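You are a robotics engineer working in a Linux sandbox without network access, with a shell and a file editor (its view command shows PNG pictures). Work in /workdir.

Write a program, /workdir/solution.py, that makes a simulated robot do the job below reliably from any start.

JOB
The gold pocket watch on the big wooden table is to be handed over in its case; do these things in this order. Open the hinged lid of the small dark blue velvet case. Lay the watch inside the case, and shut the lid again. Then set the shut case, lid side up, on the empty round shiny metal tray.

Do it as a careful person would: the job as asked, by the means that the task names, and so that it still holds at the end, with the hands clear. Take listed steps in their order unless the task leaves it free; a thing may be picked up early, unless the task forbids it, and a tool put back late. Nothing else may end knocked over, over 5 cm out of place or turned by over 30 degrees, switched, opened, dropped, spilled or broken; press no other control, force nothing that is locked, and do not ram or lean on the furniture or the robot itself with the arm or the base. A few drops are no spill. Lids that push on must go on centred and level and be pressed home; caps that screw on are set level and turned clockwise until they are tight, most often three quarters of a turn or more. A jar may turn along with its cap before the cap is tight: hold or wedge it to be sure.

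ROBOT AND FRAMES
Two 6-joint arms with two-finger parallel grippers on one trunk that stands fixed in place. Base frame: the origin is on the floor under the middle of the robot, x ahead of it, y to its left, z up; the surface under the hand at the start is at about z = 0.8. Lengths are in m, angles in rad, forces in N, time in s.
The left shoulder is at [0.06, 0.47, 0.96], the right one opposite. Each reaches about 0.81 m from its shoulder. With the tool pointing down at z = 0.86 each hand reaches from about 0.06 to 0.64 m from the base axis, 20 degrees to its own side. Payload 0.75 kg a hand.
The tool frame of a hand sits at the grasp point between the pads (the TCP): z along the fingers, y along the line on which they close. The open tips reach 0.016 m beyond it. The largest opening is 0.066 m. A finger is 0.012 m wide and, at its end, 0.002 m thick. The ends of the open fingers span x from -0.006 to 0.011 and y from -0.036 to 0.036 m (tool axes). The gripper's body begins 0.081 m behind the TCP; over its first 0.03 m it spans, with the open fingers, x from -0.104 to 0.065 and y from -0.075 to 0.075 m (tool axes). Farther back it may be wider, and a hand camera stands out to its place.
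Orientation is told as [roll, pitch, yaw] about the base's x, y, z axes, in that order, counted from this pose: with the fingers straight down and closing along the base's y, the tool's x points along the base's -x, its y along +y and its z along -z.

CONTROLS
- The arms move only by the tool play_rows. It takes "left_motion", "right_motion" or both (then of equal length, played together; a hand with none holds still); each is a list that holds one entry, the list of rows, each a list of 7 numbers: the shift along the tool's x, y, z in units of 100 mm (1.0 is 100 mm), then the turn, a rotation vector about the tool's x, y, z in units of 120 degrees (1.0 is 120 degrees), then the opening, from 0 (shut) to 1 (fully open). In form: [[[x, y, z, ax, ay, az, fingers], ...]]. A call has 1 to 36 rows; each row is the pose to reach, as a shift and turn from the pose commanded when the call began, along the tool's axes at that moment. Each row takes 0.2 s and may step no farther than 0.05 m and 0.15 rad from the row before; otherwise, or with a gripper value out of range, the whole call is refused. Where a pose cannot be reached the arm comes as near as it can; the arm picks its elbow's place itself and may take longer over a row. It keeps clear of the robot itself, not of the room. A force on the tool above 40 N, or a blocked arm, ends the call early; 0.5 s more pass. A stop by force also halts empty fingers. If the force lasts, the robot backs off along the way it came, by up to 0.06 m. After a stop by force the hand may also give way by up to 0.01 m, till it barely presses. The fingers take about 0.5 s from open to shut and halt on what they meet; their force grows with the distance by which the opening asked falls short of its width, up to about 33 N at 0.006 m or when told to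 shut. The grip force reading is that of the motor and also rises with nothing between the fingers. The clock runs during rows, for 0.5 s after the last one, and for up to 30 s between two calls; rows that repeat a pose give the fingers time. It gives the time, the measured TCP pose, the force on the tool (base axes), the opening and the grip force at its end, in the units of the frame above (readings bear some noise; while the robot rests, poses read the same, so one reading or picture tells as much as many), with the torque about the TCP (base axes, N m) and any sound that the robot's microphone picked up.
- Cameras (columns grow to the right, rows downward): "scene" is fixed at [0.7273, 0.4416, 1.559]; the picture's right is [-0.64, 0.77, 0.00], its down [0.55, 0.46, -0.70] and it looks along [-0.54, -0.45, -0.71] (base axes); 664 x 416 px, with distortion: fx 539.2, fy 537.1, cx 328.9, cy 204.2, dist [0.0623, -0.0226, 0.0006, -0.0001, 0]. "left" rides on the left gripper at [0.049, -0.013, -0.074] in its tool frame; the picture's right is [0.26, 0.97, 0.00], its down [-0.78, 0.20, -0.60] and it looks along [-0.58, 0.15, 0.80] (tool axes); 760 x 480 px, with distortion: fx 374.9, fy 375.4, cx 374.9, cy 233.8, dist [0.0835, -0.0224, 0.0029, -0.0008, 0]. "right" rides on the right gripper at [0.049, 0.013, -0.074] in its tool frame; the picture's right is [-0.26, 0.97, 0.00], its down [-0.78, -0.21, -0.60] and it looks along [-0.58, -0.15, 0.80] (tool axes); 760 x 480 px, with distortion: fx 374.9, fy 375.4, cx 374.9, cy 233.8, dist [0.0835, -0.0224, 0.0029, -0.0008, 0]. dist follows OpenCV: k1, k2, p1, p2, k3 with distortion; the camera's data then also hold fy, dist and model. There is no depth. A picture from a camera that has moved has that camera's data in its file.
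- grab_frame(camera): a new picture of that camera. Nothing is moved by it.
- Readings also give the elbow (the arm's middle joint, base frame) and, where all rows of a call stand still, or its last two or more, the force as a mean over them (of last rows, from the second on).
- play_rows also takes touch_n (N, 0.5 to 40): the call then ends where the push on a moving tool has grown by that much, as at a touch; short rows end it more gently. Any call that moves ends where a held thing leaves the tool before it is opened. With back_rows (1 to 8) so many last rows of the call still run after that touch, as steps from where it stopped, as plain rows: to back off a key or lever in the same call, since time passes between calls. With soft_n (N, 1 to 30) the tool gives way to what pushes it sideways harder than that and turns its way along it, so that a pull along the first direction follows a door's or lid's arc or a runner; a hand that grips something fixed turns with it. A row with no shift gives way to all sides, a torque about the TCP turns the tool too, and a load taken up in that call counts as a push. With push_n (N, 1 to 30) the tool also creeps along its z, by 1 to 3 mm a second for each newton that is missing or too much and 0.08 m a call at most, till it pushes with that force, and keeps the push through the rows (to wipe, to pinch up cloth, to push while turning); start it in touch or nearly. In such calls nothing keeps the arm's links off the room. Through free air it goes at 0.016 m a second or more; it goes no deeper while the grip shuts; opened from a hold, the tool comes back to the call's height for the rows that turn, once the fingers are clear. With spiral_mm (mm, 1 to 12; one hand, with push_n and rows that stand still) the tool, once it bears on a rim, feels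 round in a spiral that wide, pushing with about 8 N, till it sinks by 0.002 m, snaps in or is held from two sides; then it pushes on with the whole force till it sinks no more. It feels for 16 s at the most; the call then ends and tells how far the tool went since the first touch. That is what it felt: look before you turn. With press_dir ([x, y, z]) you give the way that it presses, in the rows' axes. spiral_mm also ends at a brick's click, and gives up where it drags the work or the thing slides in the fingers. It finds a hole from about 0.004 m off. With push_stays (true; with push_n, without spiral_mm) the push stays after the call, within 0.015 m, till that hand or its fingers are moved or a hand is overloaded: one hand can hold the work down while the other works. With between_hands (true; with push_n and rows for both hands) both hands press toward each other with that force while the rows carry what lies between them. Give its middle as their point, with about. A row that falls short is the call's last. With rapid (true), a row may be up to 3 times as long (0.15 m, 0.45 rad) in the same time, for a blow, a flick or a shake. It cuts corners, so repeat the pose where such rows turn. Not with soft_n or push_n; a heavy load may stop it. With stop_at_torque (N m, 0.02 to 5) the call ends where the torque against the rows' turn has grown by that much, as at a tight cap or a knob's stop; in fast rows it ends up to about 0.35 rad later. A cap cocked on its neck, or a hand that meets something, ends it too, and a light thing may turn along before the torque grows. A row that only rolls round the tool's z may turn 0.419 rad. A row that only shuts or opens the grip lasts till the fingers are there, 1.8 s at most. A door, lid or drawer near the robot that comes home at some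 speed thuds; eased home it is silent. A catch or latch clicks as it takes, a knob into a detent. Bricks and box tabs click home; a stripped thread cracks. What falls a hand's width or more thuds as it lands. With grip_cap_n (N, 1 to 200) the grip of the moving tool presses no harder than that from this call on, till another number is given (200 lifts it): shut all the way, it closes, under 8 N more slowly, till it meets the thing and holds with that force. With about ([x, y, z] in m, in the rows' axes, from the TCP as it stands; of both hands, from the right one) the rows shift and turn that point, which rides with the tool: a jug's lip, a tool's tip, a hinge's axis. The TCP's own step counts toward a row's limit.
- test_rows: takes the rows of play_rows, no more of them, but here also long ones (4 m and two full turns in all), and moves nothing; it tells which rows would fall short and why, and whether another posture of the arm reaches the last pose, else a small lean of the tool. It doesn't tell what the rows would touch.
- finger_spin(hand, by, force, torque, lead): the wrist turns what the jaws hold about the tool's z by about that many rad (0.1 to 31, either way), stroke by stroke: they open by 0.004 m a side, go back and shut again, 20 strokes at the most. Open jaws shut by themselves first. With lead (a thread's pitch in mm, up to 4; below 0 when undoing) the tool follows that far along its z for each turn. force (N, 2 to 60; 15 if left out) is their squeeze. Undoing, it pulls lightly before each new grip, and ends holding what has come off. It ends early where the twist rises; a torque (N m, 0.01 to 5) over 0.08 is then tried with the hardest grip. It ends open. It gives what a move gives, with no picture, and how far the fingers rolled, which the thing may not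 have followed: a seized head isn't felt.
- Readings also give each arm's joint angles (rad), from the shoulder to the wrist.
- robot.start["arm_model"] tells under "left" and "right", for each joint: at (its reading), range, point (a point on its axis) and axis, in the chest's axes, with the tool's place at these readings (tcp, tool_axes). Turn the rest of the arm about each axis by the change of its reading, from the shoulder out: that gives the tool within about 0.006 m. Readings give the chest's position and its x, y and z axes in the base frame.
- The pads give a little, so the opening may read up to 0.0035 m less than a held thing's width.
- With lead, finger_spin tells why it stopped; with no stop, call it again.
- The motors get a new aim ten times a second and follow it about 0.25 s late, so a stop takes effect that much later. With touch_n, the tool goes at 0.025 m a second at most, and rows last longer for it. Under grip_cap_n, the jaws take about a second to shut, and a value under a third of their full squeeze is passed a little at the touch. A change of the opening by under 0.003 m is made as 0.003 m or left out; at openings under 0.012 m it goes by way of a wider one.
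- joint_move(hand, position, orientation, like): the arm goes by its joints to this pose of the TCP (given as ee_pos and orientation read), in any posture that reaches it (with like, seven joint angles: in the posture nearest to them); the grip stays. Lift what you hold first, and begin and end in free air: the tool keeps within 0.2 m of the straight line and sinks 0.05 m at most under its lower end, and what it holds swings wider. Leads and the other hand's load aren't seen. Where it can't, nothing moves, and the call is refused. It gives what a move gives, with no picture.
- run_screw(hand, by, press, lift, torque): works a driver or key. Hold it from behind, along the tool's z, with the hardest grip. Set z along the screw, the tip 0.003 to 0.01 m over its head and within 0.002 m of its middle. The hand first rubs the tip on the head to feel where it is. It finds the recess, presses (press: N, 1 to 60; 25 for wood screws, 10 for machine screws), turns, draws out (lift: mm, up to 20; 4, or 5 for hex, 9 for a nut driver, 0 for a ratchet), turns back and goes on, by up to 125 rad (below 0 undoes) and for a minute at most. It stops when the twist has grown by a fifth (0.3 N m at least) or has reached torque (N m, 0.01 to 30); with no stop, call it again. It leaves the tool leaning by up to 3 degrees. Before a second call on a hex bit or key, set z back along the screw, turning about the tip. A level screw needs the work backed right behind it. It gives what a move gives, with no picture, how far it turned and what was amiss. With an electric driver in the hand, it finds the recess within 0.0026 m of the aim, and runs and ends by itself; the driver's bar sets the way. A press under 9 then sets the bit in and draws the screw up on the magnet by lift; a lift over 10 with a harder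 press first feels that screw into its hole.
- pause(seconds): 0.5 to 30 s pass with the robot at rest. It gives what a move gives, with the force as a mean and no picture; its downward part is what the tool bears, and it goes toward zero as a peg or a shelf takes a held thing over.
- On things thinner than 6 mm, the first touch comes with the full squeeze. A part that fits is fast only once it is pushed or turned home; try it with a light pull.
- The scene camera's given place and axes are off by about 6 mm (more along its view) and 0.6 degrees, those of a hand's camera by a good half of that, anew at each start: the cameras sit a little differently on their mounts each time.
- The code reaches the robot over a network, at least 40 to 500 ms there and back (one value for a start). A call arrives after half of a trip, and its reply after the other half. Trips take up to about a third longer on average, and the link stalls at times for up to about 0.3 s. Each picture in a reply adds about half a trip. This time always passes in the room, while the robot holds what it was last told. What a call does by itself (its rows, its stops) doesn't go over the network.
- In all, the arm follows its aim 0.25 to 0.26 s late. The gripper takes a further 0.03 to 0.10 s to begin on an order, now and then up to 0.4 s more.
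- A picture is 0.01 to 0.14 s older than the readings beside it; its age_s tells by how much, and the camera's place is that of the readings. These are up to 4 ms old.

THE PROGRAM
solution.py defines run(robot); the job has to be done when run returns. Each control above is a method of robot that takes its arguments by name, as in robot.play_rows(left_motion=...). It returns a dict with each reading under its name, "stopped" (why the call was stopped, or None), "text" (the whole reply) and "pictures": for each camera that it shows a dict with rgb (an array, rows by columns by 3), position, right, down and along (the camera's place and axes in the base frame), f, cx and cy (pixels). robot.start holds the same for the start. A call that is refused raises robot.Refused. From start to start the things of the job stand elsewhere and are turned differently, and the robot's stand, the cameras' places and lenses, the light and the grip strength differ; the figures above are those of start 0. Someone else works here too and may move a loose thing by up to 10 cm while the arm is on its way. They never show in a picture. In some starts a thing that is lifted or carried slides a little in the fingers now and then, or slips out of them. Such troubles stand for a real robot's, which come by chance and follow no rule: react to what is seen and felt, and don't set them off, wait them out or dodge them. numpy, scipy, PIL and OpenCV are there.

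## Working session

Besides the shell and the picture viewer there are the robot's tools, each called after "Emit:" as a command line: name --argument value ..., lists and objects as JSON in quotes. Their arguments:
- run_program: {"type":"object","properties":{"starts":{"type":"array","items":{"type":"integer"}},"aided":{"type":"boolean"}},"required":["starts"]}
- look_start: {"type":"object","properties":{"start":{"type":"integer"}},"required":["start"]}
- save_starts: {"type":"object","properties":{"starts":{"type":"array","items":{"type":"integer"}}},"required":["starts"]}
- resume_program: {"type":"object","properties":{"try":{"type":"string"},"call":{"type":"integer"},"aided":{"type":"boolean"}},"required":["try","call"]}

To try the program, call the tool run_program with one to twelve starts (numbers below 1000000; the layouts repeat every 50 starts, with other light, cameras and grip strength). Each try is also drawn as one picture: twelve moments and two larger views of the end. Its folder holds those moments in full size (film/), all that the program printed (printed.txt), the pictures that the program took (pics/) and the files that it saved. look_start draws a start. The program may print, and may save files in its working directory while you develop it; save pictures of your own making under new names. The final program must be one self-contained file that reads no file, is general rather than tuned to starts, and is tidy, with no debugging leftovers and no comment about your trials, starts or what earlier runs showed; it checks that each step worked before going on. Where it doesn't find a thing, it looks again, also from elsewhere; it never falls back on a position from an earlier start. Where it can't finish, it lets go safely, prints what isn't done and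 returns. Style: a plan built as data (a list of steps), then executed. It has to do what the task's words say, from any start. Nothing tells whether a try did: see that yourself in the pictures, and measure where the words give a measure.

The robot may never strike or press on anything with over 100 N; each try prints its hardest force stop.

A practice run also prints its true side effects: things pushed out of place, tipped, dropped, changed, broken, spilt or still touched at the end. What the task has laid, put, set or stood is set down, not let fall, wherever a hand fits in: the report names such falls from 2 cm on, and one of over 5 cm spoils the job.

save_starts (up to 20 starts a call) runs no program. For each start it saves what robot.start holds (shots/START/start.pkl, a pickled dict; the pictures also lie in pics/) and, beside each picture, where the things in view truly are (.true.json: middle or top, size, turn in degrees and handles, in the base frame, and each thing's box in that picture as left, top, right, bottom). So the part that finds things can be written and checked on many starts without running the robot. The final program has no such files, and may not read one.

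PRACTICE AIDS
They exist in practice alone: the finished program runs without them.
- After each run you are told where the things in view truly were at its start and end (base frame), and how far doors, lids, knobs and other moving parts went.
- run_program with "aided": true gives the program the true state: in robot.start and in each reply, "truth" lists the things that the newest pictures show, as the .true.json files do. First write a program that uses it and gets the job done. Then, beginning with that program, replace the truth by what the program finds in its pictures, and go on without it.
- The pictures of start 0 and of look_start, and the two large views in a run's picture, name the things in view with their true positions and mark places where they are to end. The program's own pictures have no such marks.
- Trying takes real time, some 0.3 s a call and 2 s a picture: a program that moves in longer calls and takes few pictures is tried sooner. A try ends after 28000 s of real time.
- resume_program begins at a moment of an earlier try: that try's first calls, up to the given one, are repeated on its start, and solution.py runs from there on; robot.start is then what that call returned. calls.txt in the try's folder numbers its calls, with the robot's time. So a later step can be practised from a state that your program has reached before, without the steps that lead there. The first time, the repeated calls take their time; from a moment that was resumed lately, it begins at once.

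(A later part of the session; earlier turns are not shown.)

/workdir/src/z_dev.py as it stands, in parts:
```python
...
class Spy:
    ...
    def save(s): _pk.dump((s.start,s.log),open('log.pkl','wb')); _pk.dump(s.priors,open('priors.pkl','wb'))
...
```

View /workdir/chk/s40.png

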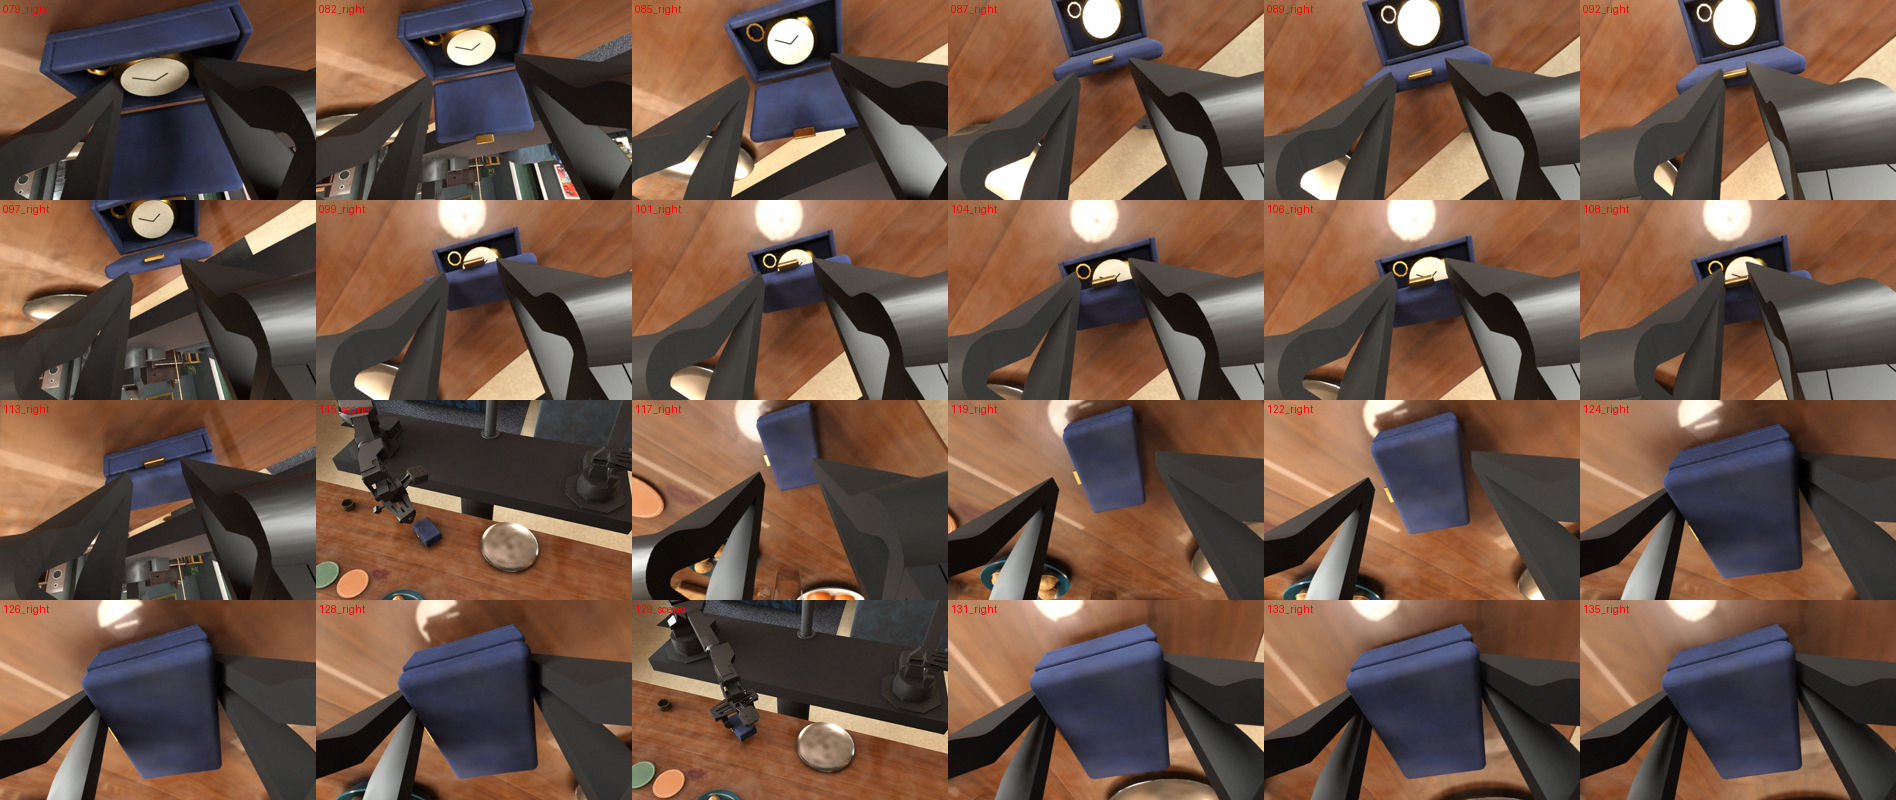

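View /workdir/chk/s42.png

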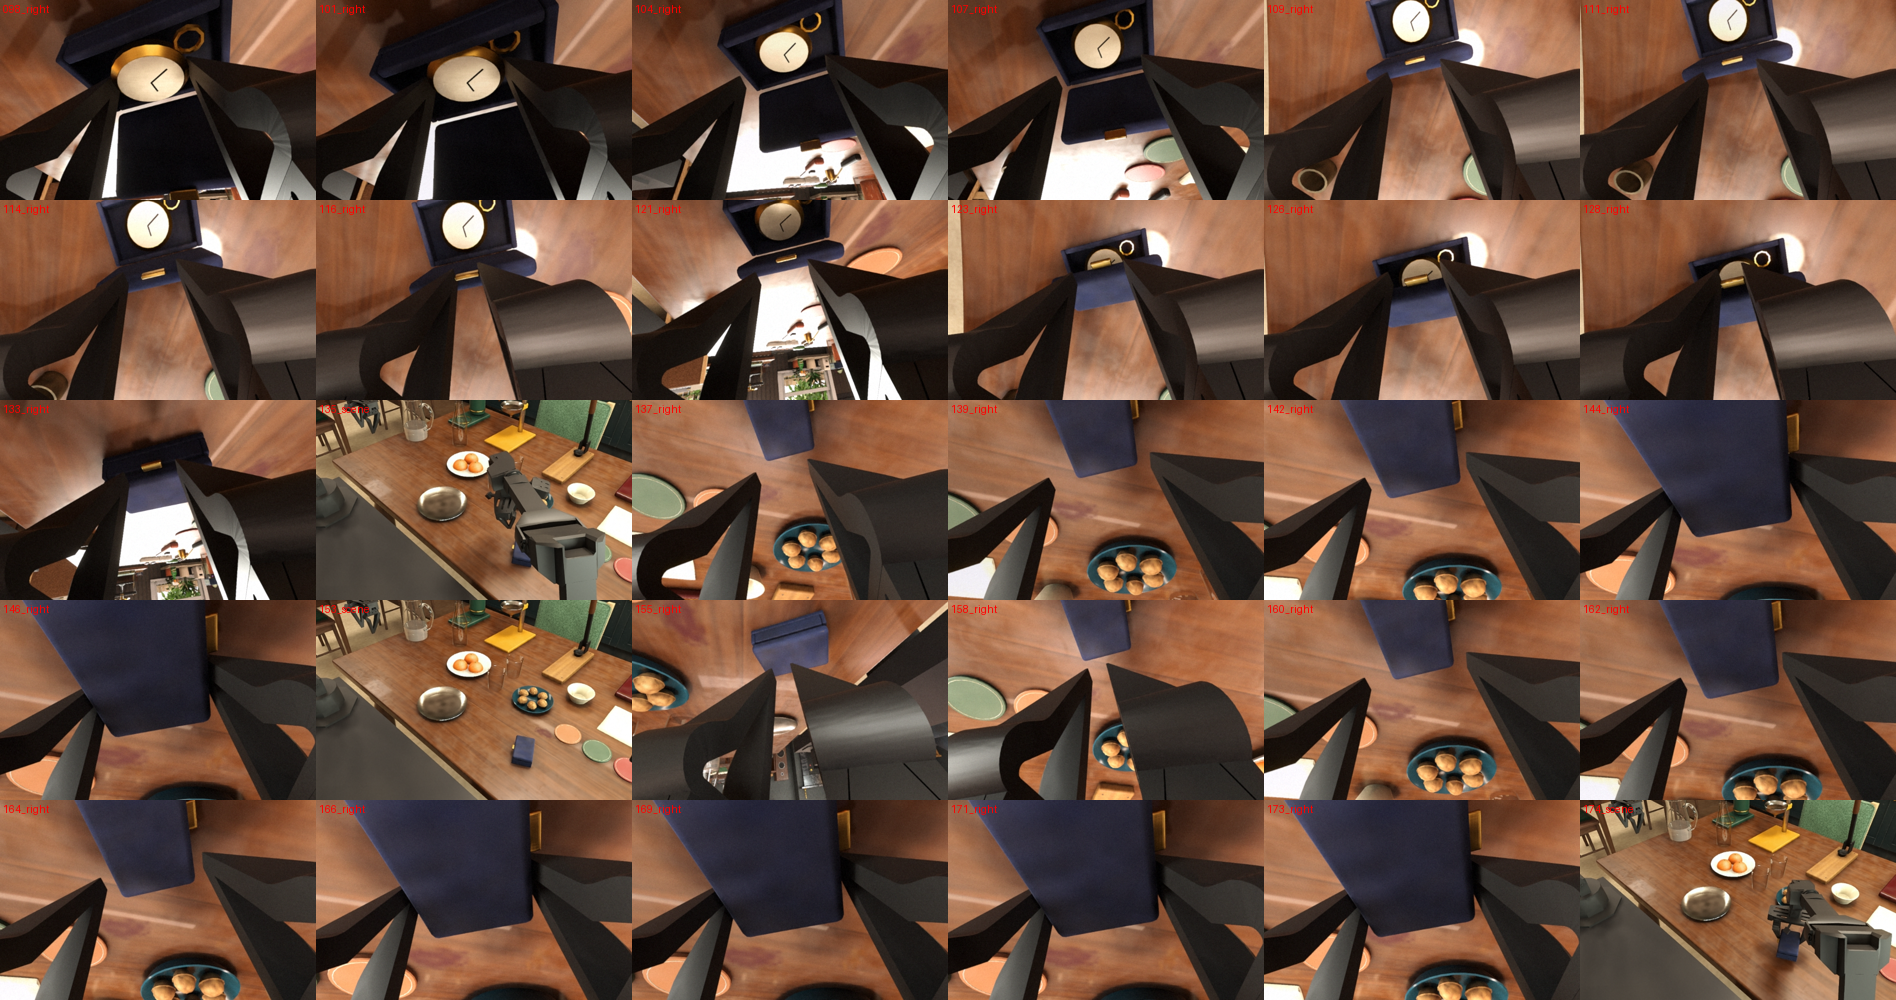

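View /workdir/chk/s43.png

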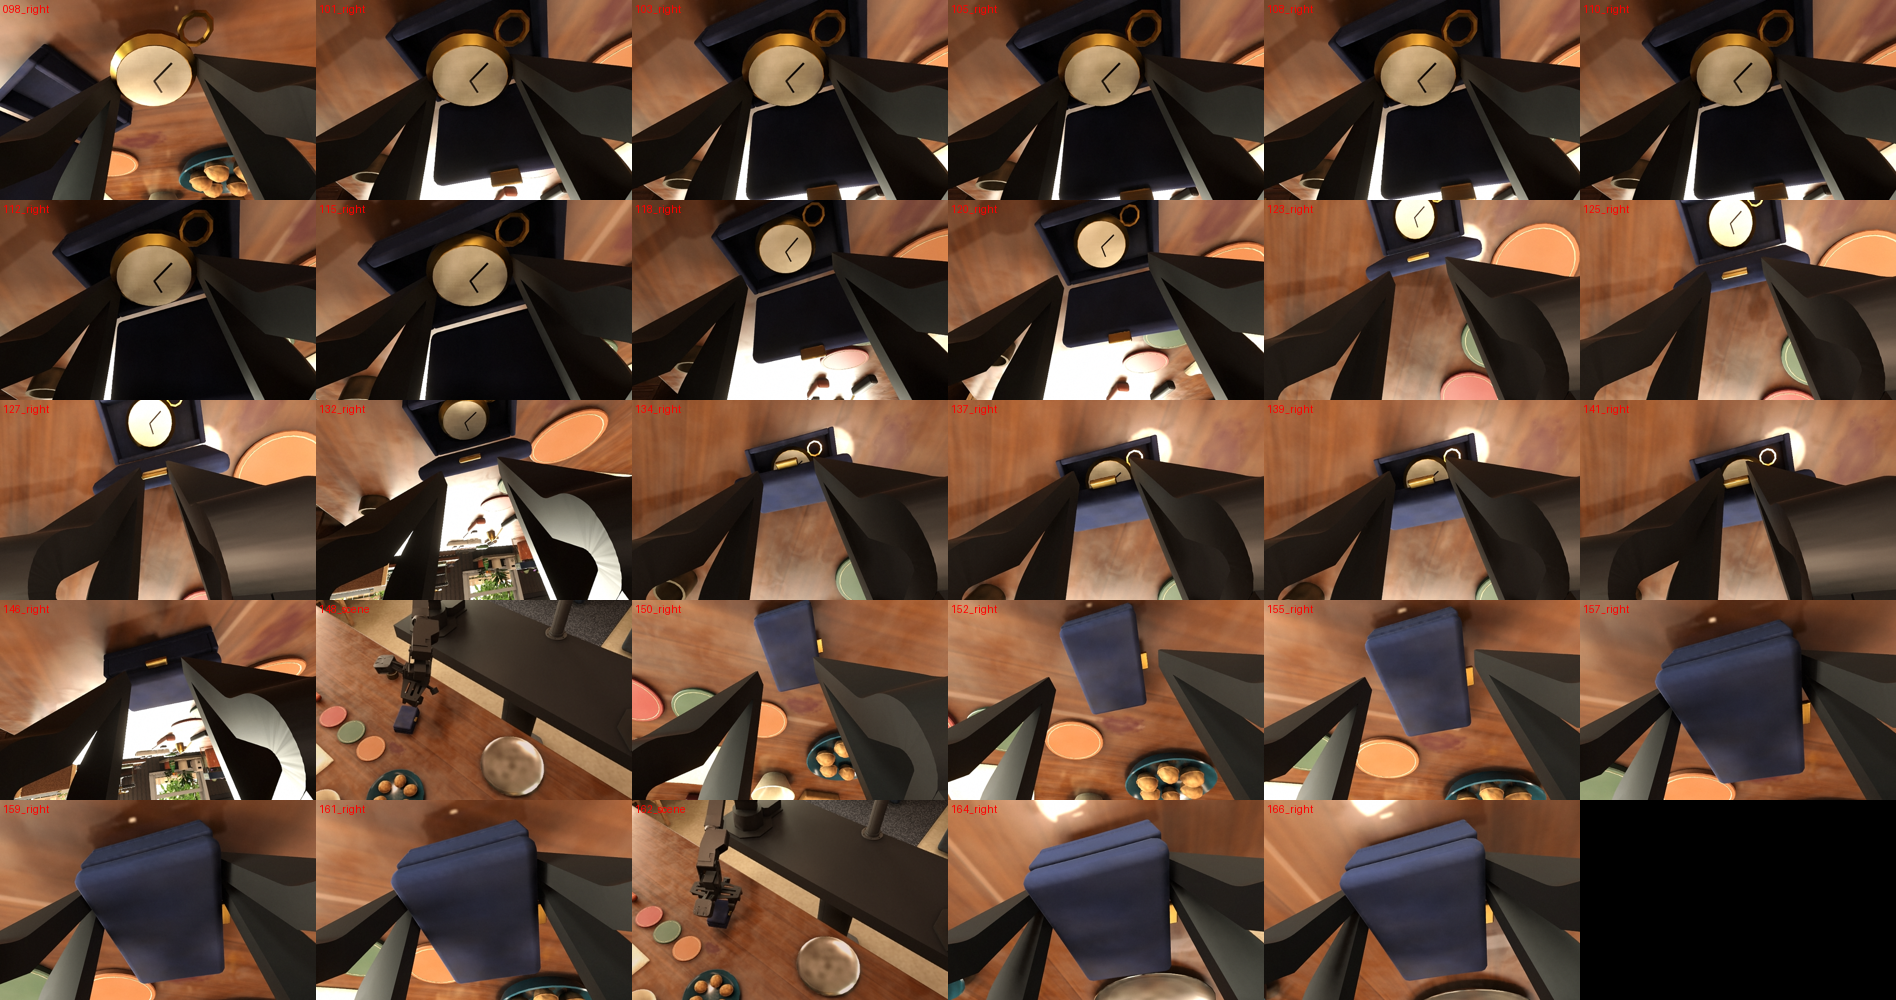

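View /workdir/chk/s44.png

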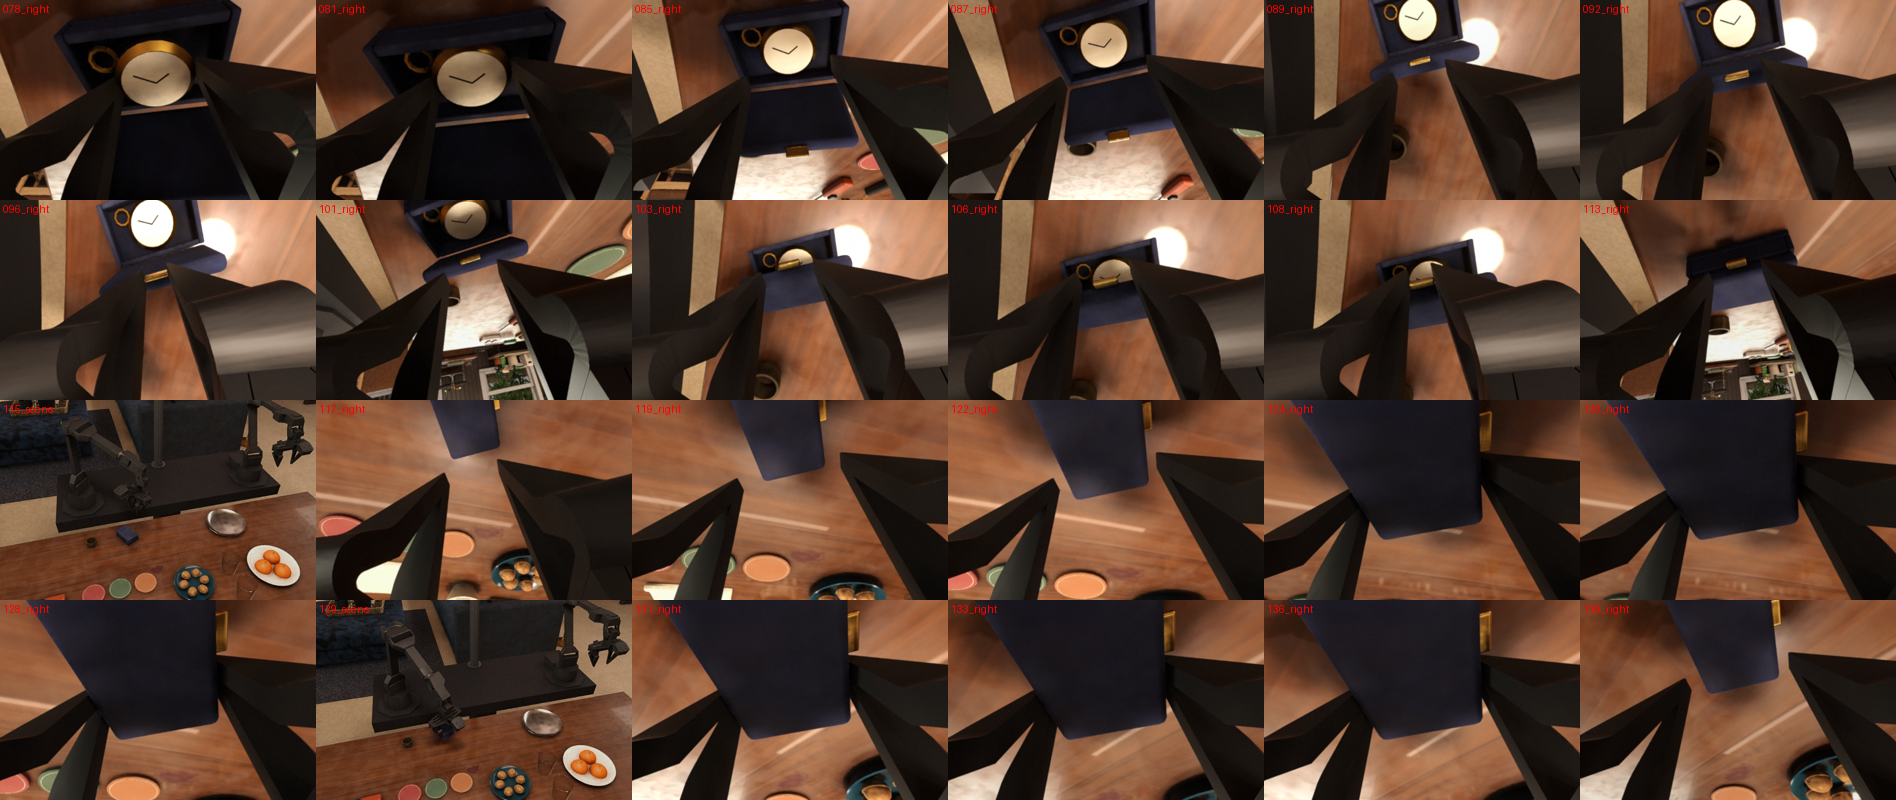

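View /workdir/chk/s45.png

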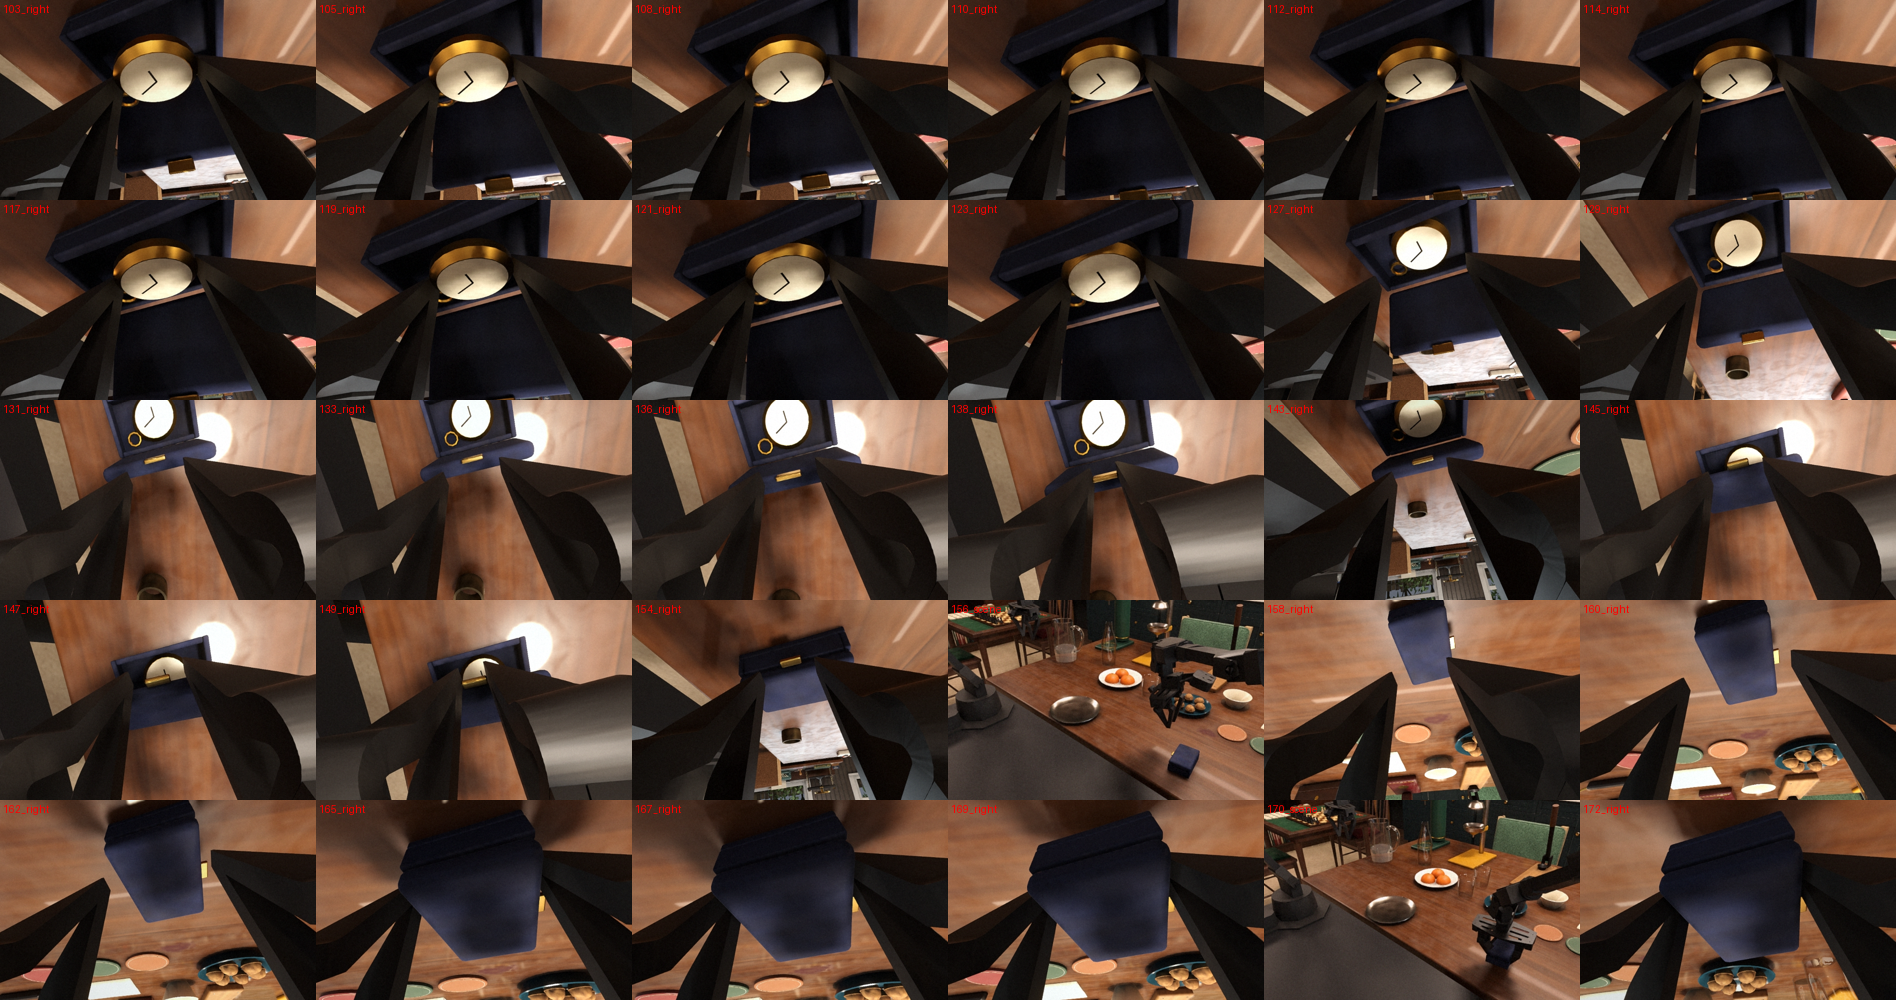

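View /workdir/chk/s46.png

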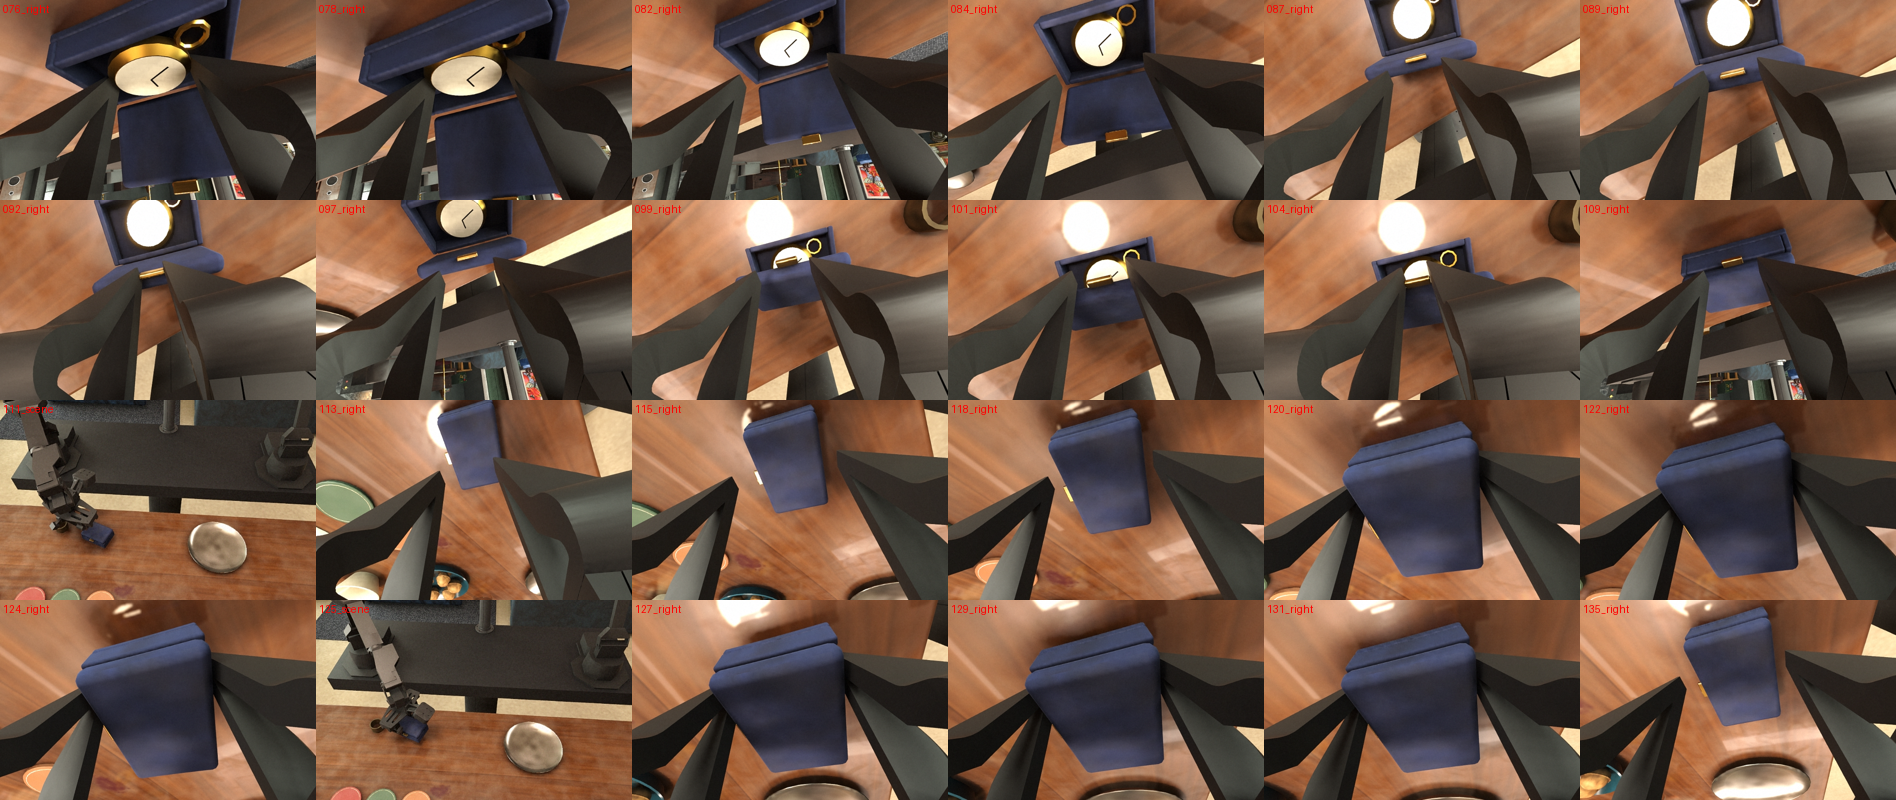

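View /workdir/chk/s47.png

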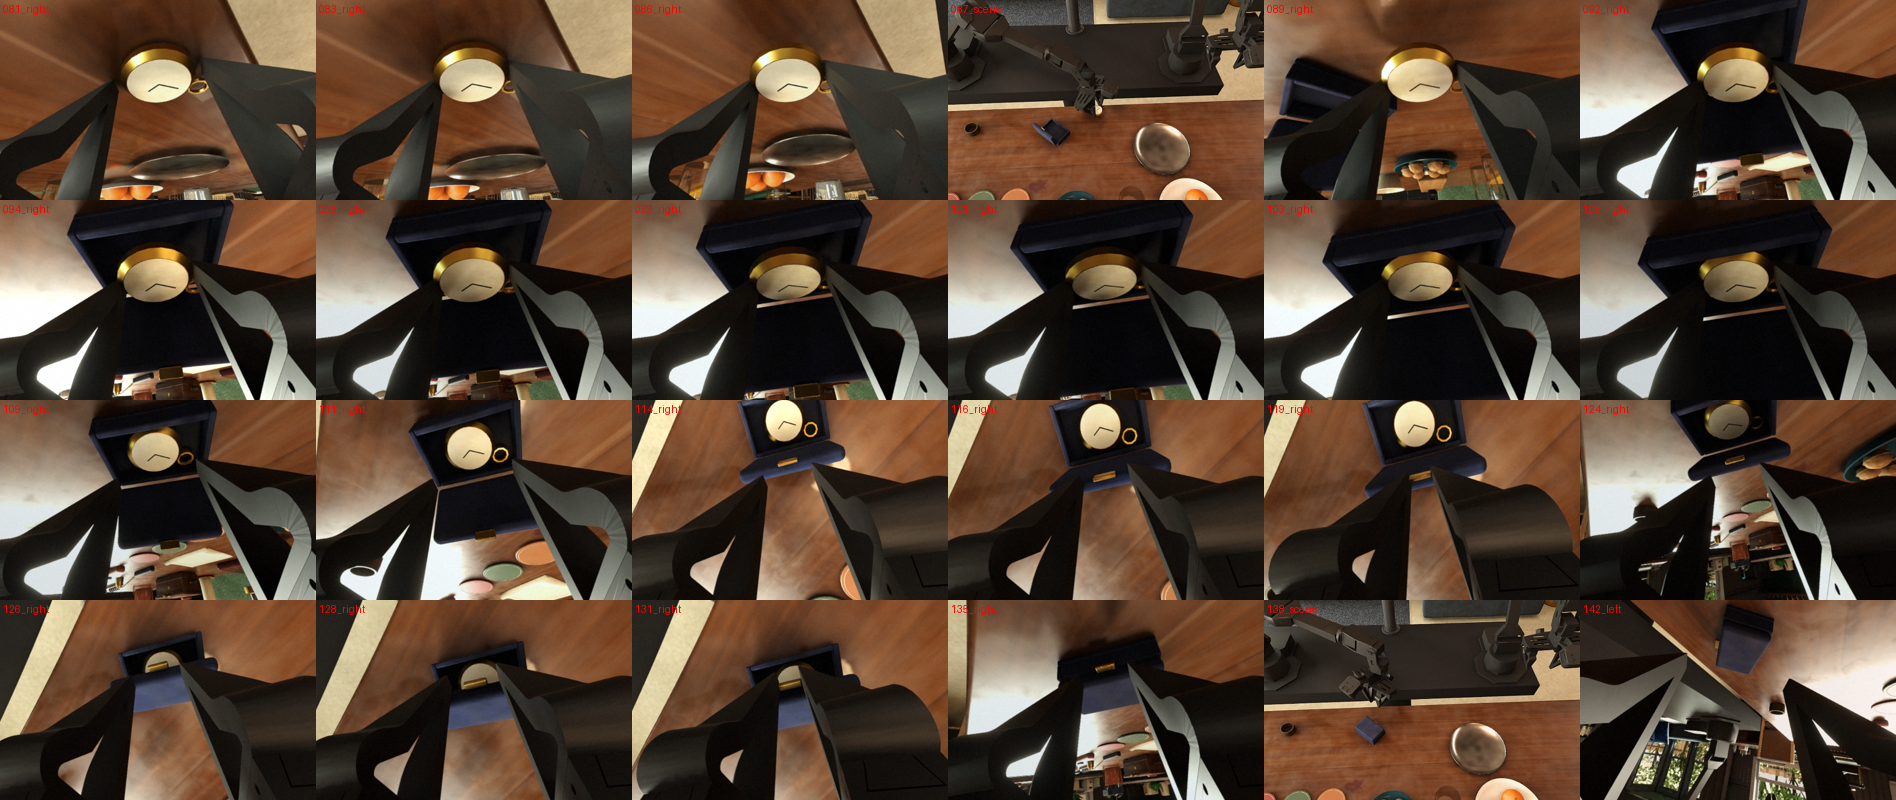

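View /workdir/chk/s49.png

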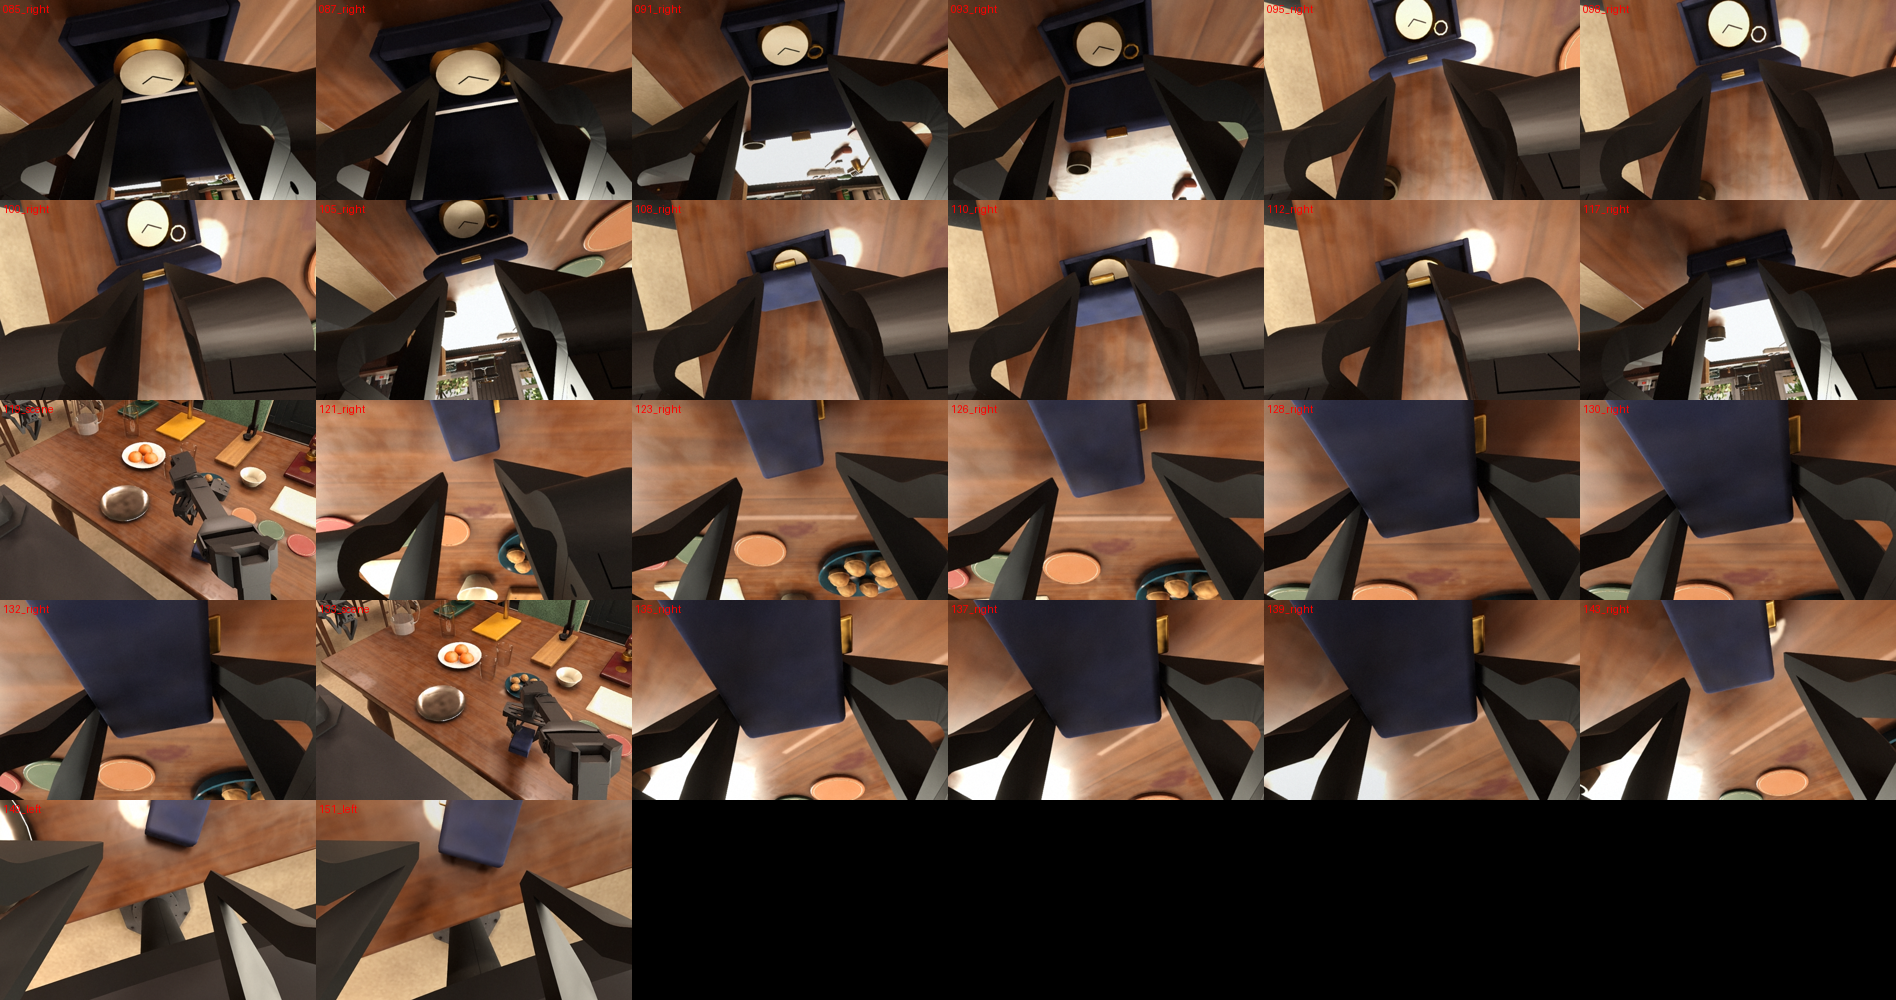

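```bash
cd /workdir; for s in 41 42 44 45 48 49; do echo == $s; cat runs/031_start$s/printed.txt; ls runs/031_start$s/pics | grep png | grep scene | tr '\n' ' '; echo; done
```

```text
== 41
Done: the watch is in its shut case on the tray.
000_scene.png 003_scene.png 007_scene.png 008_scene.png 039_scene.png 055_scene.png 107_scene.png 122_scene.png 125_scene.png 128_scene.png 131_scene.png 134_scene.png 141_scene.png 
== 42
set the case on the tray: the right arm was stopped: stopped in row 8 (right hand): the held thing left the tool; the commanded pose is now the measured one
Done: the watch is in its shut case on the tray.
000_scene.png 003_scene.png 007_scene.png 008_scene.png 071_scene.png 089_scene.png 135_scene.png 153_scene.png 174_scene.png 203_scene.png 206_scene.png 211_scene.png 214_scene.png 220_scene.png 
== 44
lay the watch in the case: the watch does not show where it was
Done: the watch is in its shut case on the tray.
000_scene.png 003_scene.png 007_scene.png 008_scene.png 042_scene.png 053_scene.png 069_scene.png 115_scene.png 129_scene.png 156_scene.png 159_scene.png 162_scene.png 165_scene.png 168_scene.png 174_scene.png 
== 45
lay the watch in the case: the watch does not show where it was
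Done: the watch is in its shut case on the tray.
000_scene.png 003_scene.png 007_scene.png 008_scene.png 071_scene.png 083_scene.png 098_scene.png 101_scene.png 156_scene.png 170_scene.png 196_scene.png 201_scene.png 204_scene.png 207_scene.png 210_scene.png 216_scene.png 
== 48
open the lid: the case is not as it was
Done: the watch is in its shut case on the tray.
000_scene.png 003_scene.png 007_scene.png 008_scene.png 015_scene.png 077_scene.png 092_scene.png 137_scene.png 151_scene.png 154_scene.png 159_scene.png 162_scene.png 169_scene.png 
== 49
open the lid: the case does not show where it was
Done: the watch is in its shut case on the tray.
000_scene.png 003_scene.png 007_scene.png 008_scene.png 037_scene.png 055_scene.png 073_scene.png 119_scene.png 133_scene.png 163_scene.png 166_scene.png 173_scene.png 176_scene.png 179_scene.png 187_scene.png 
```

```bash
cd /workdir; cat > chk/s2.py <<'E'
from PIL import Image, ImageDraw
import glob,os
def grid(fs,out,cols,w=620,h=388):
    rows=(len(fs)+cols-1)//cols
    im=Image.new('RGB',(cols*w,rows*h))
    for i,f in enumerate(fs):
        p=Image.open(f).convert('RGB').resize((w,h))
        ImageDraw.Draw(p).text((3,3),f[9:],fill=(255,255,0))
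        im.paste(p,((i%cols)*w,(i//cols)*h))
    im.save(out)
P=lambda s,n:f'runs/031_start{s}/pics/{n:03d}_scene.png'
grid([P(44,3),P(44,42),P(44,53),P(45,3),P(45,71),P(45,83),P(48,3),P(48,8),P(48,15),P(49,3),P(49,8),P(49,37)],'chk/moved.png',3)
grid([sorted(glob.glob(f'runs/031_start{s}/pics/*_scene.png'))[-1] for s in range(40,50)],'chk/end.png',4,480,300)
E
python3 chk/s2.py
```

```text
(no output)
```

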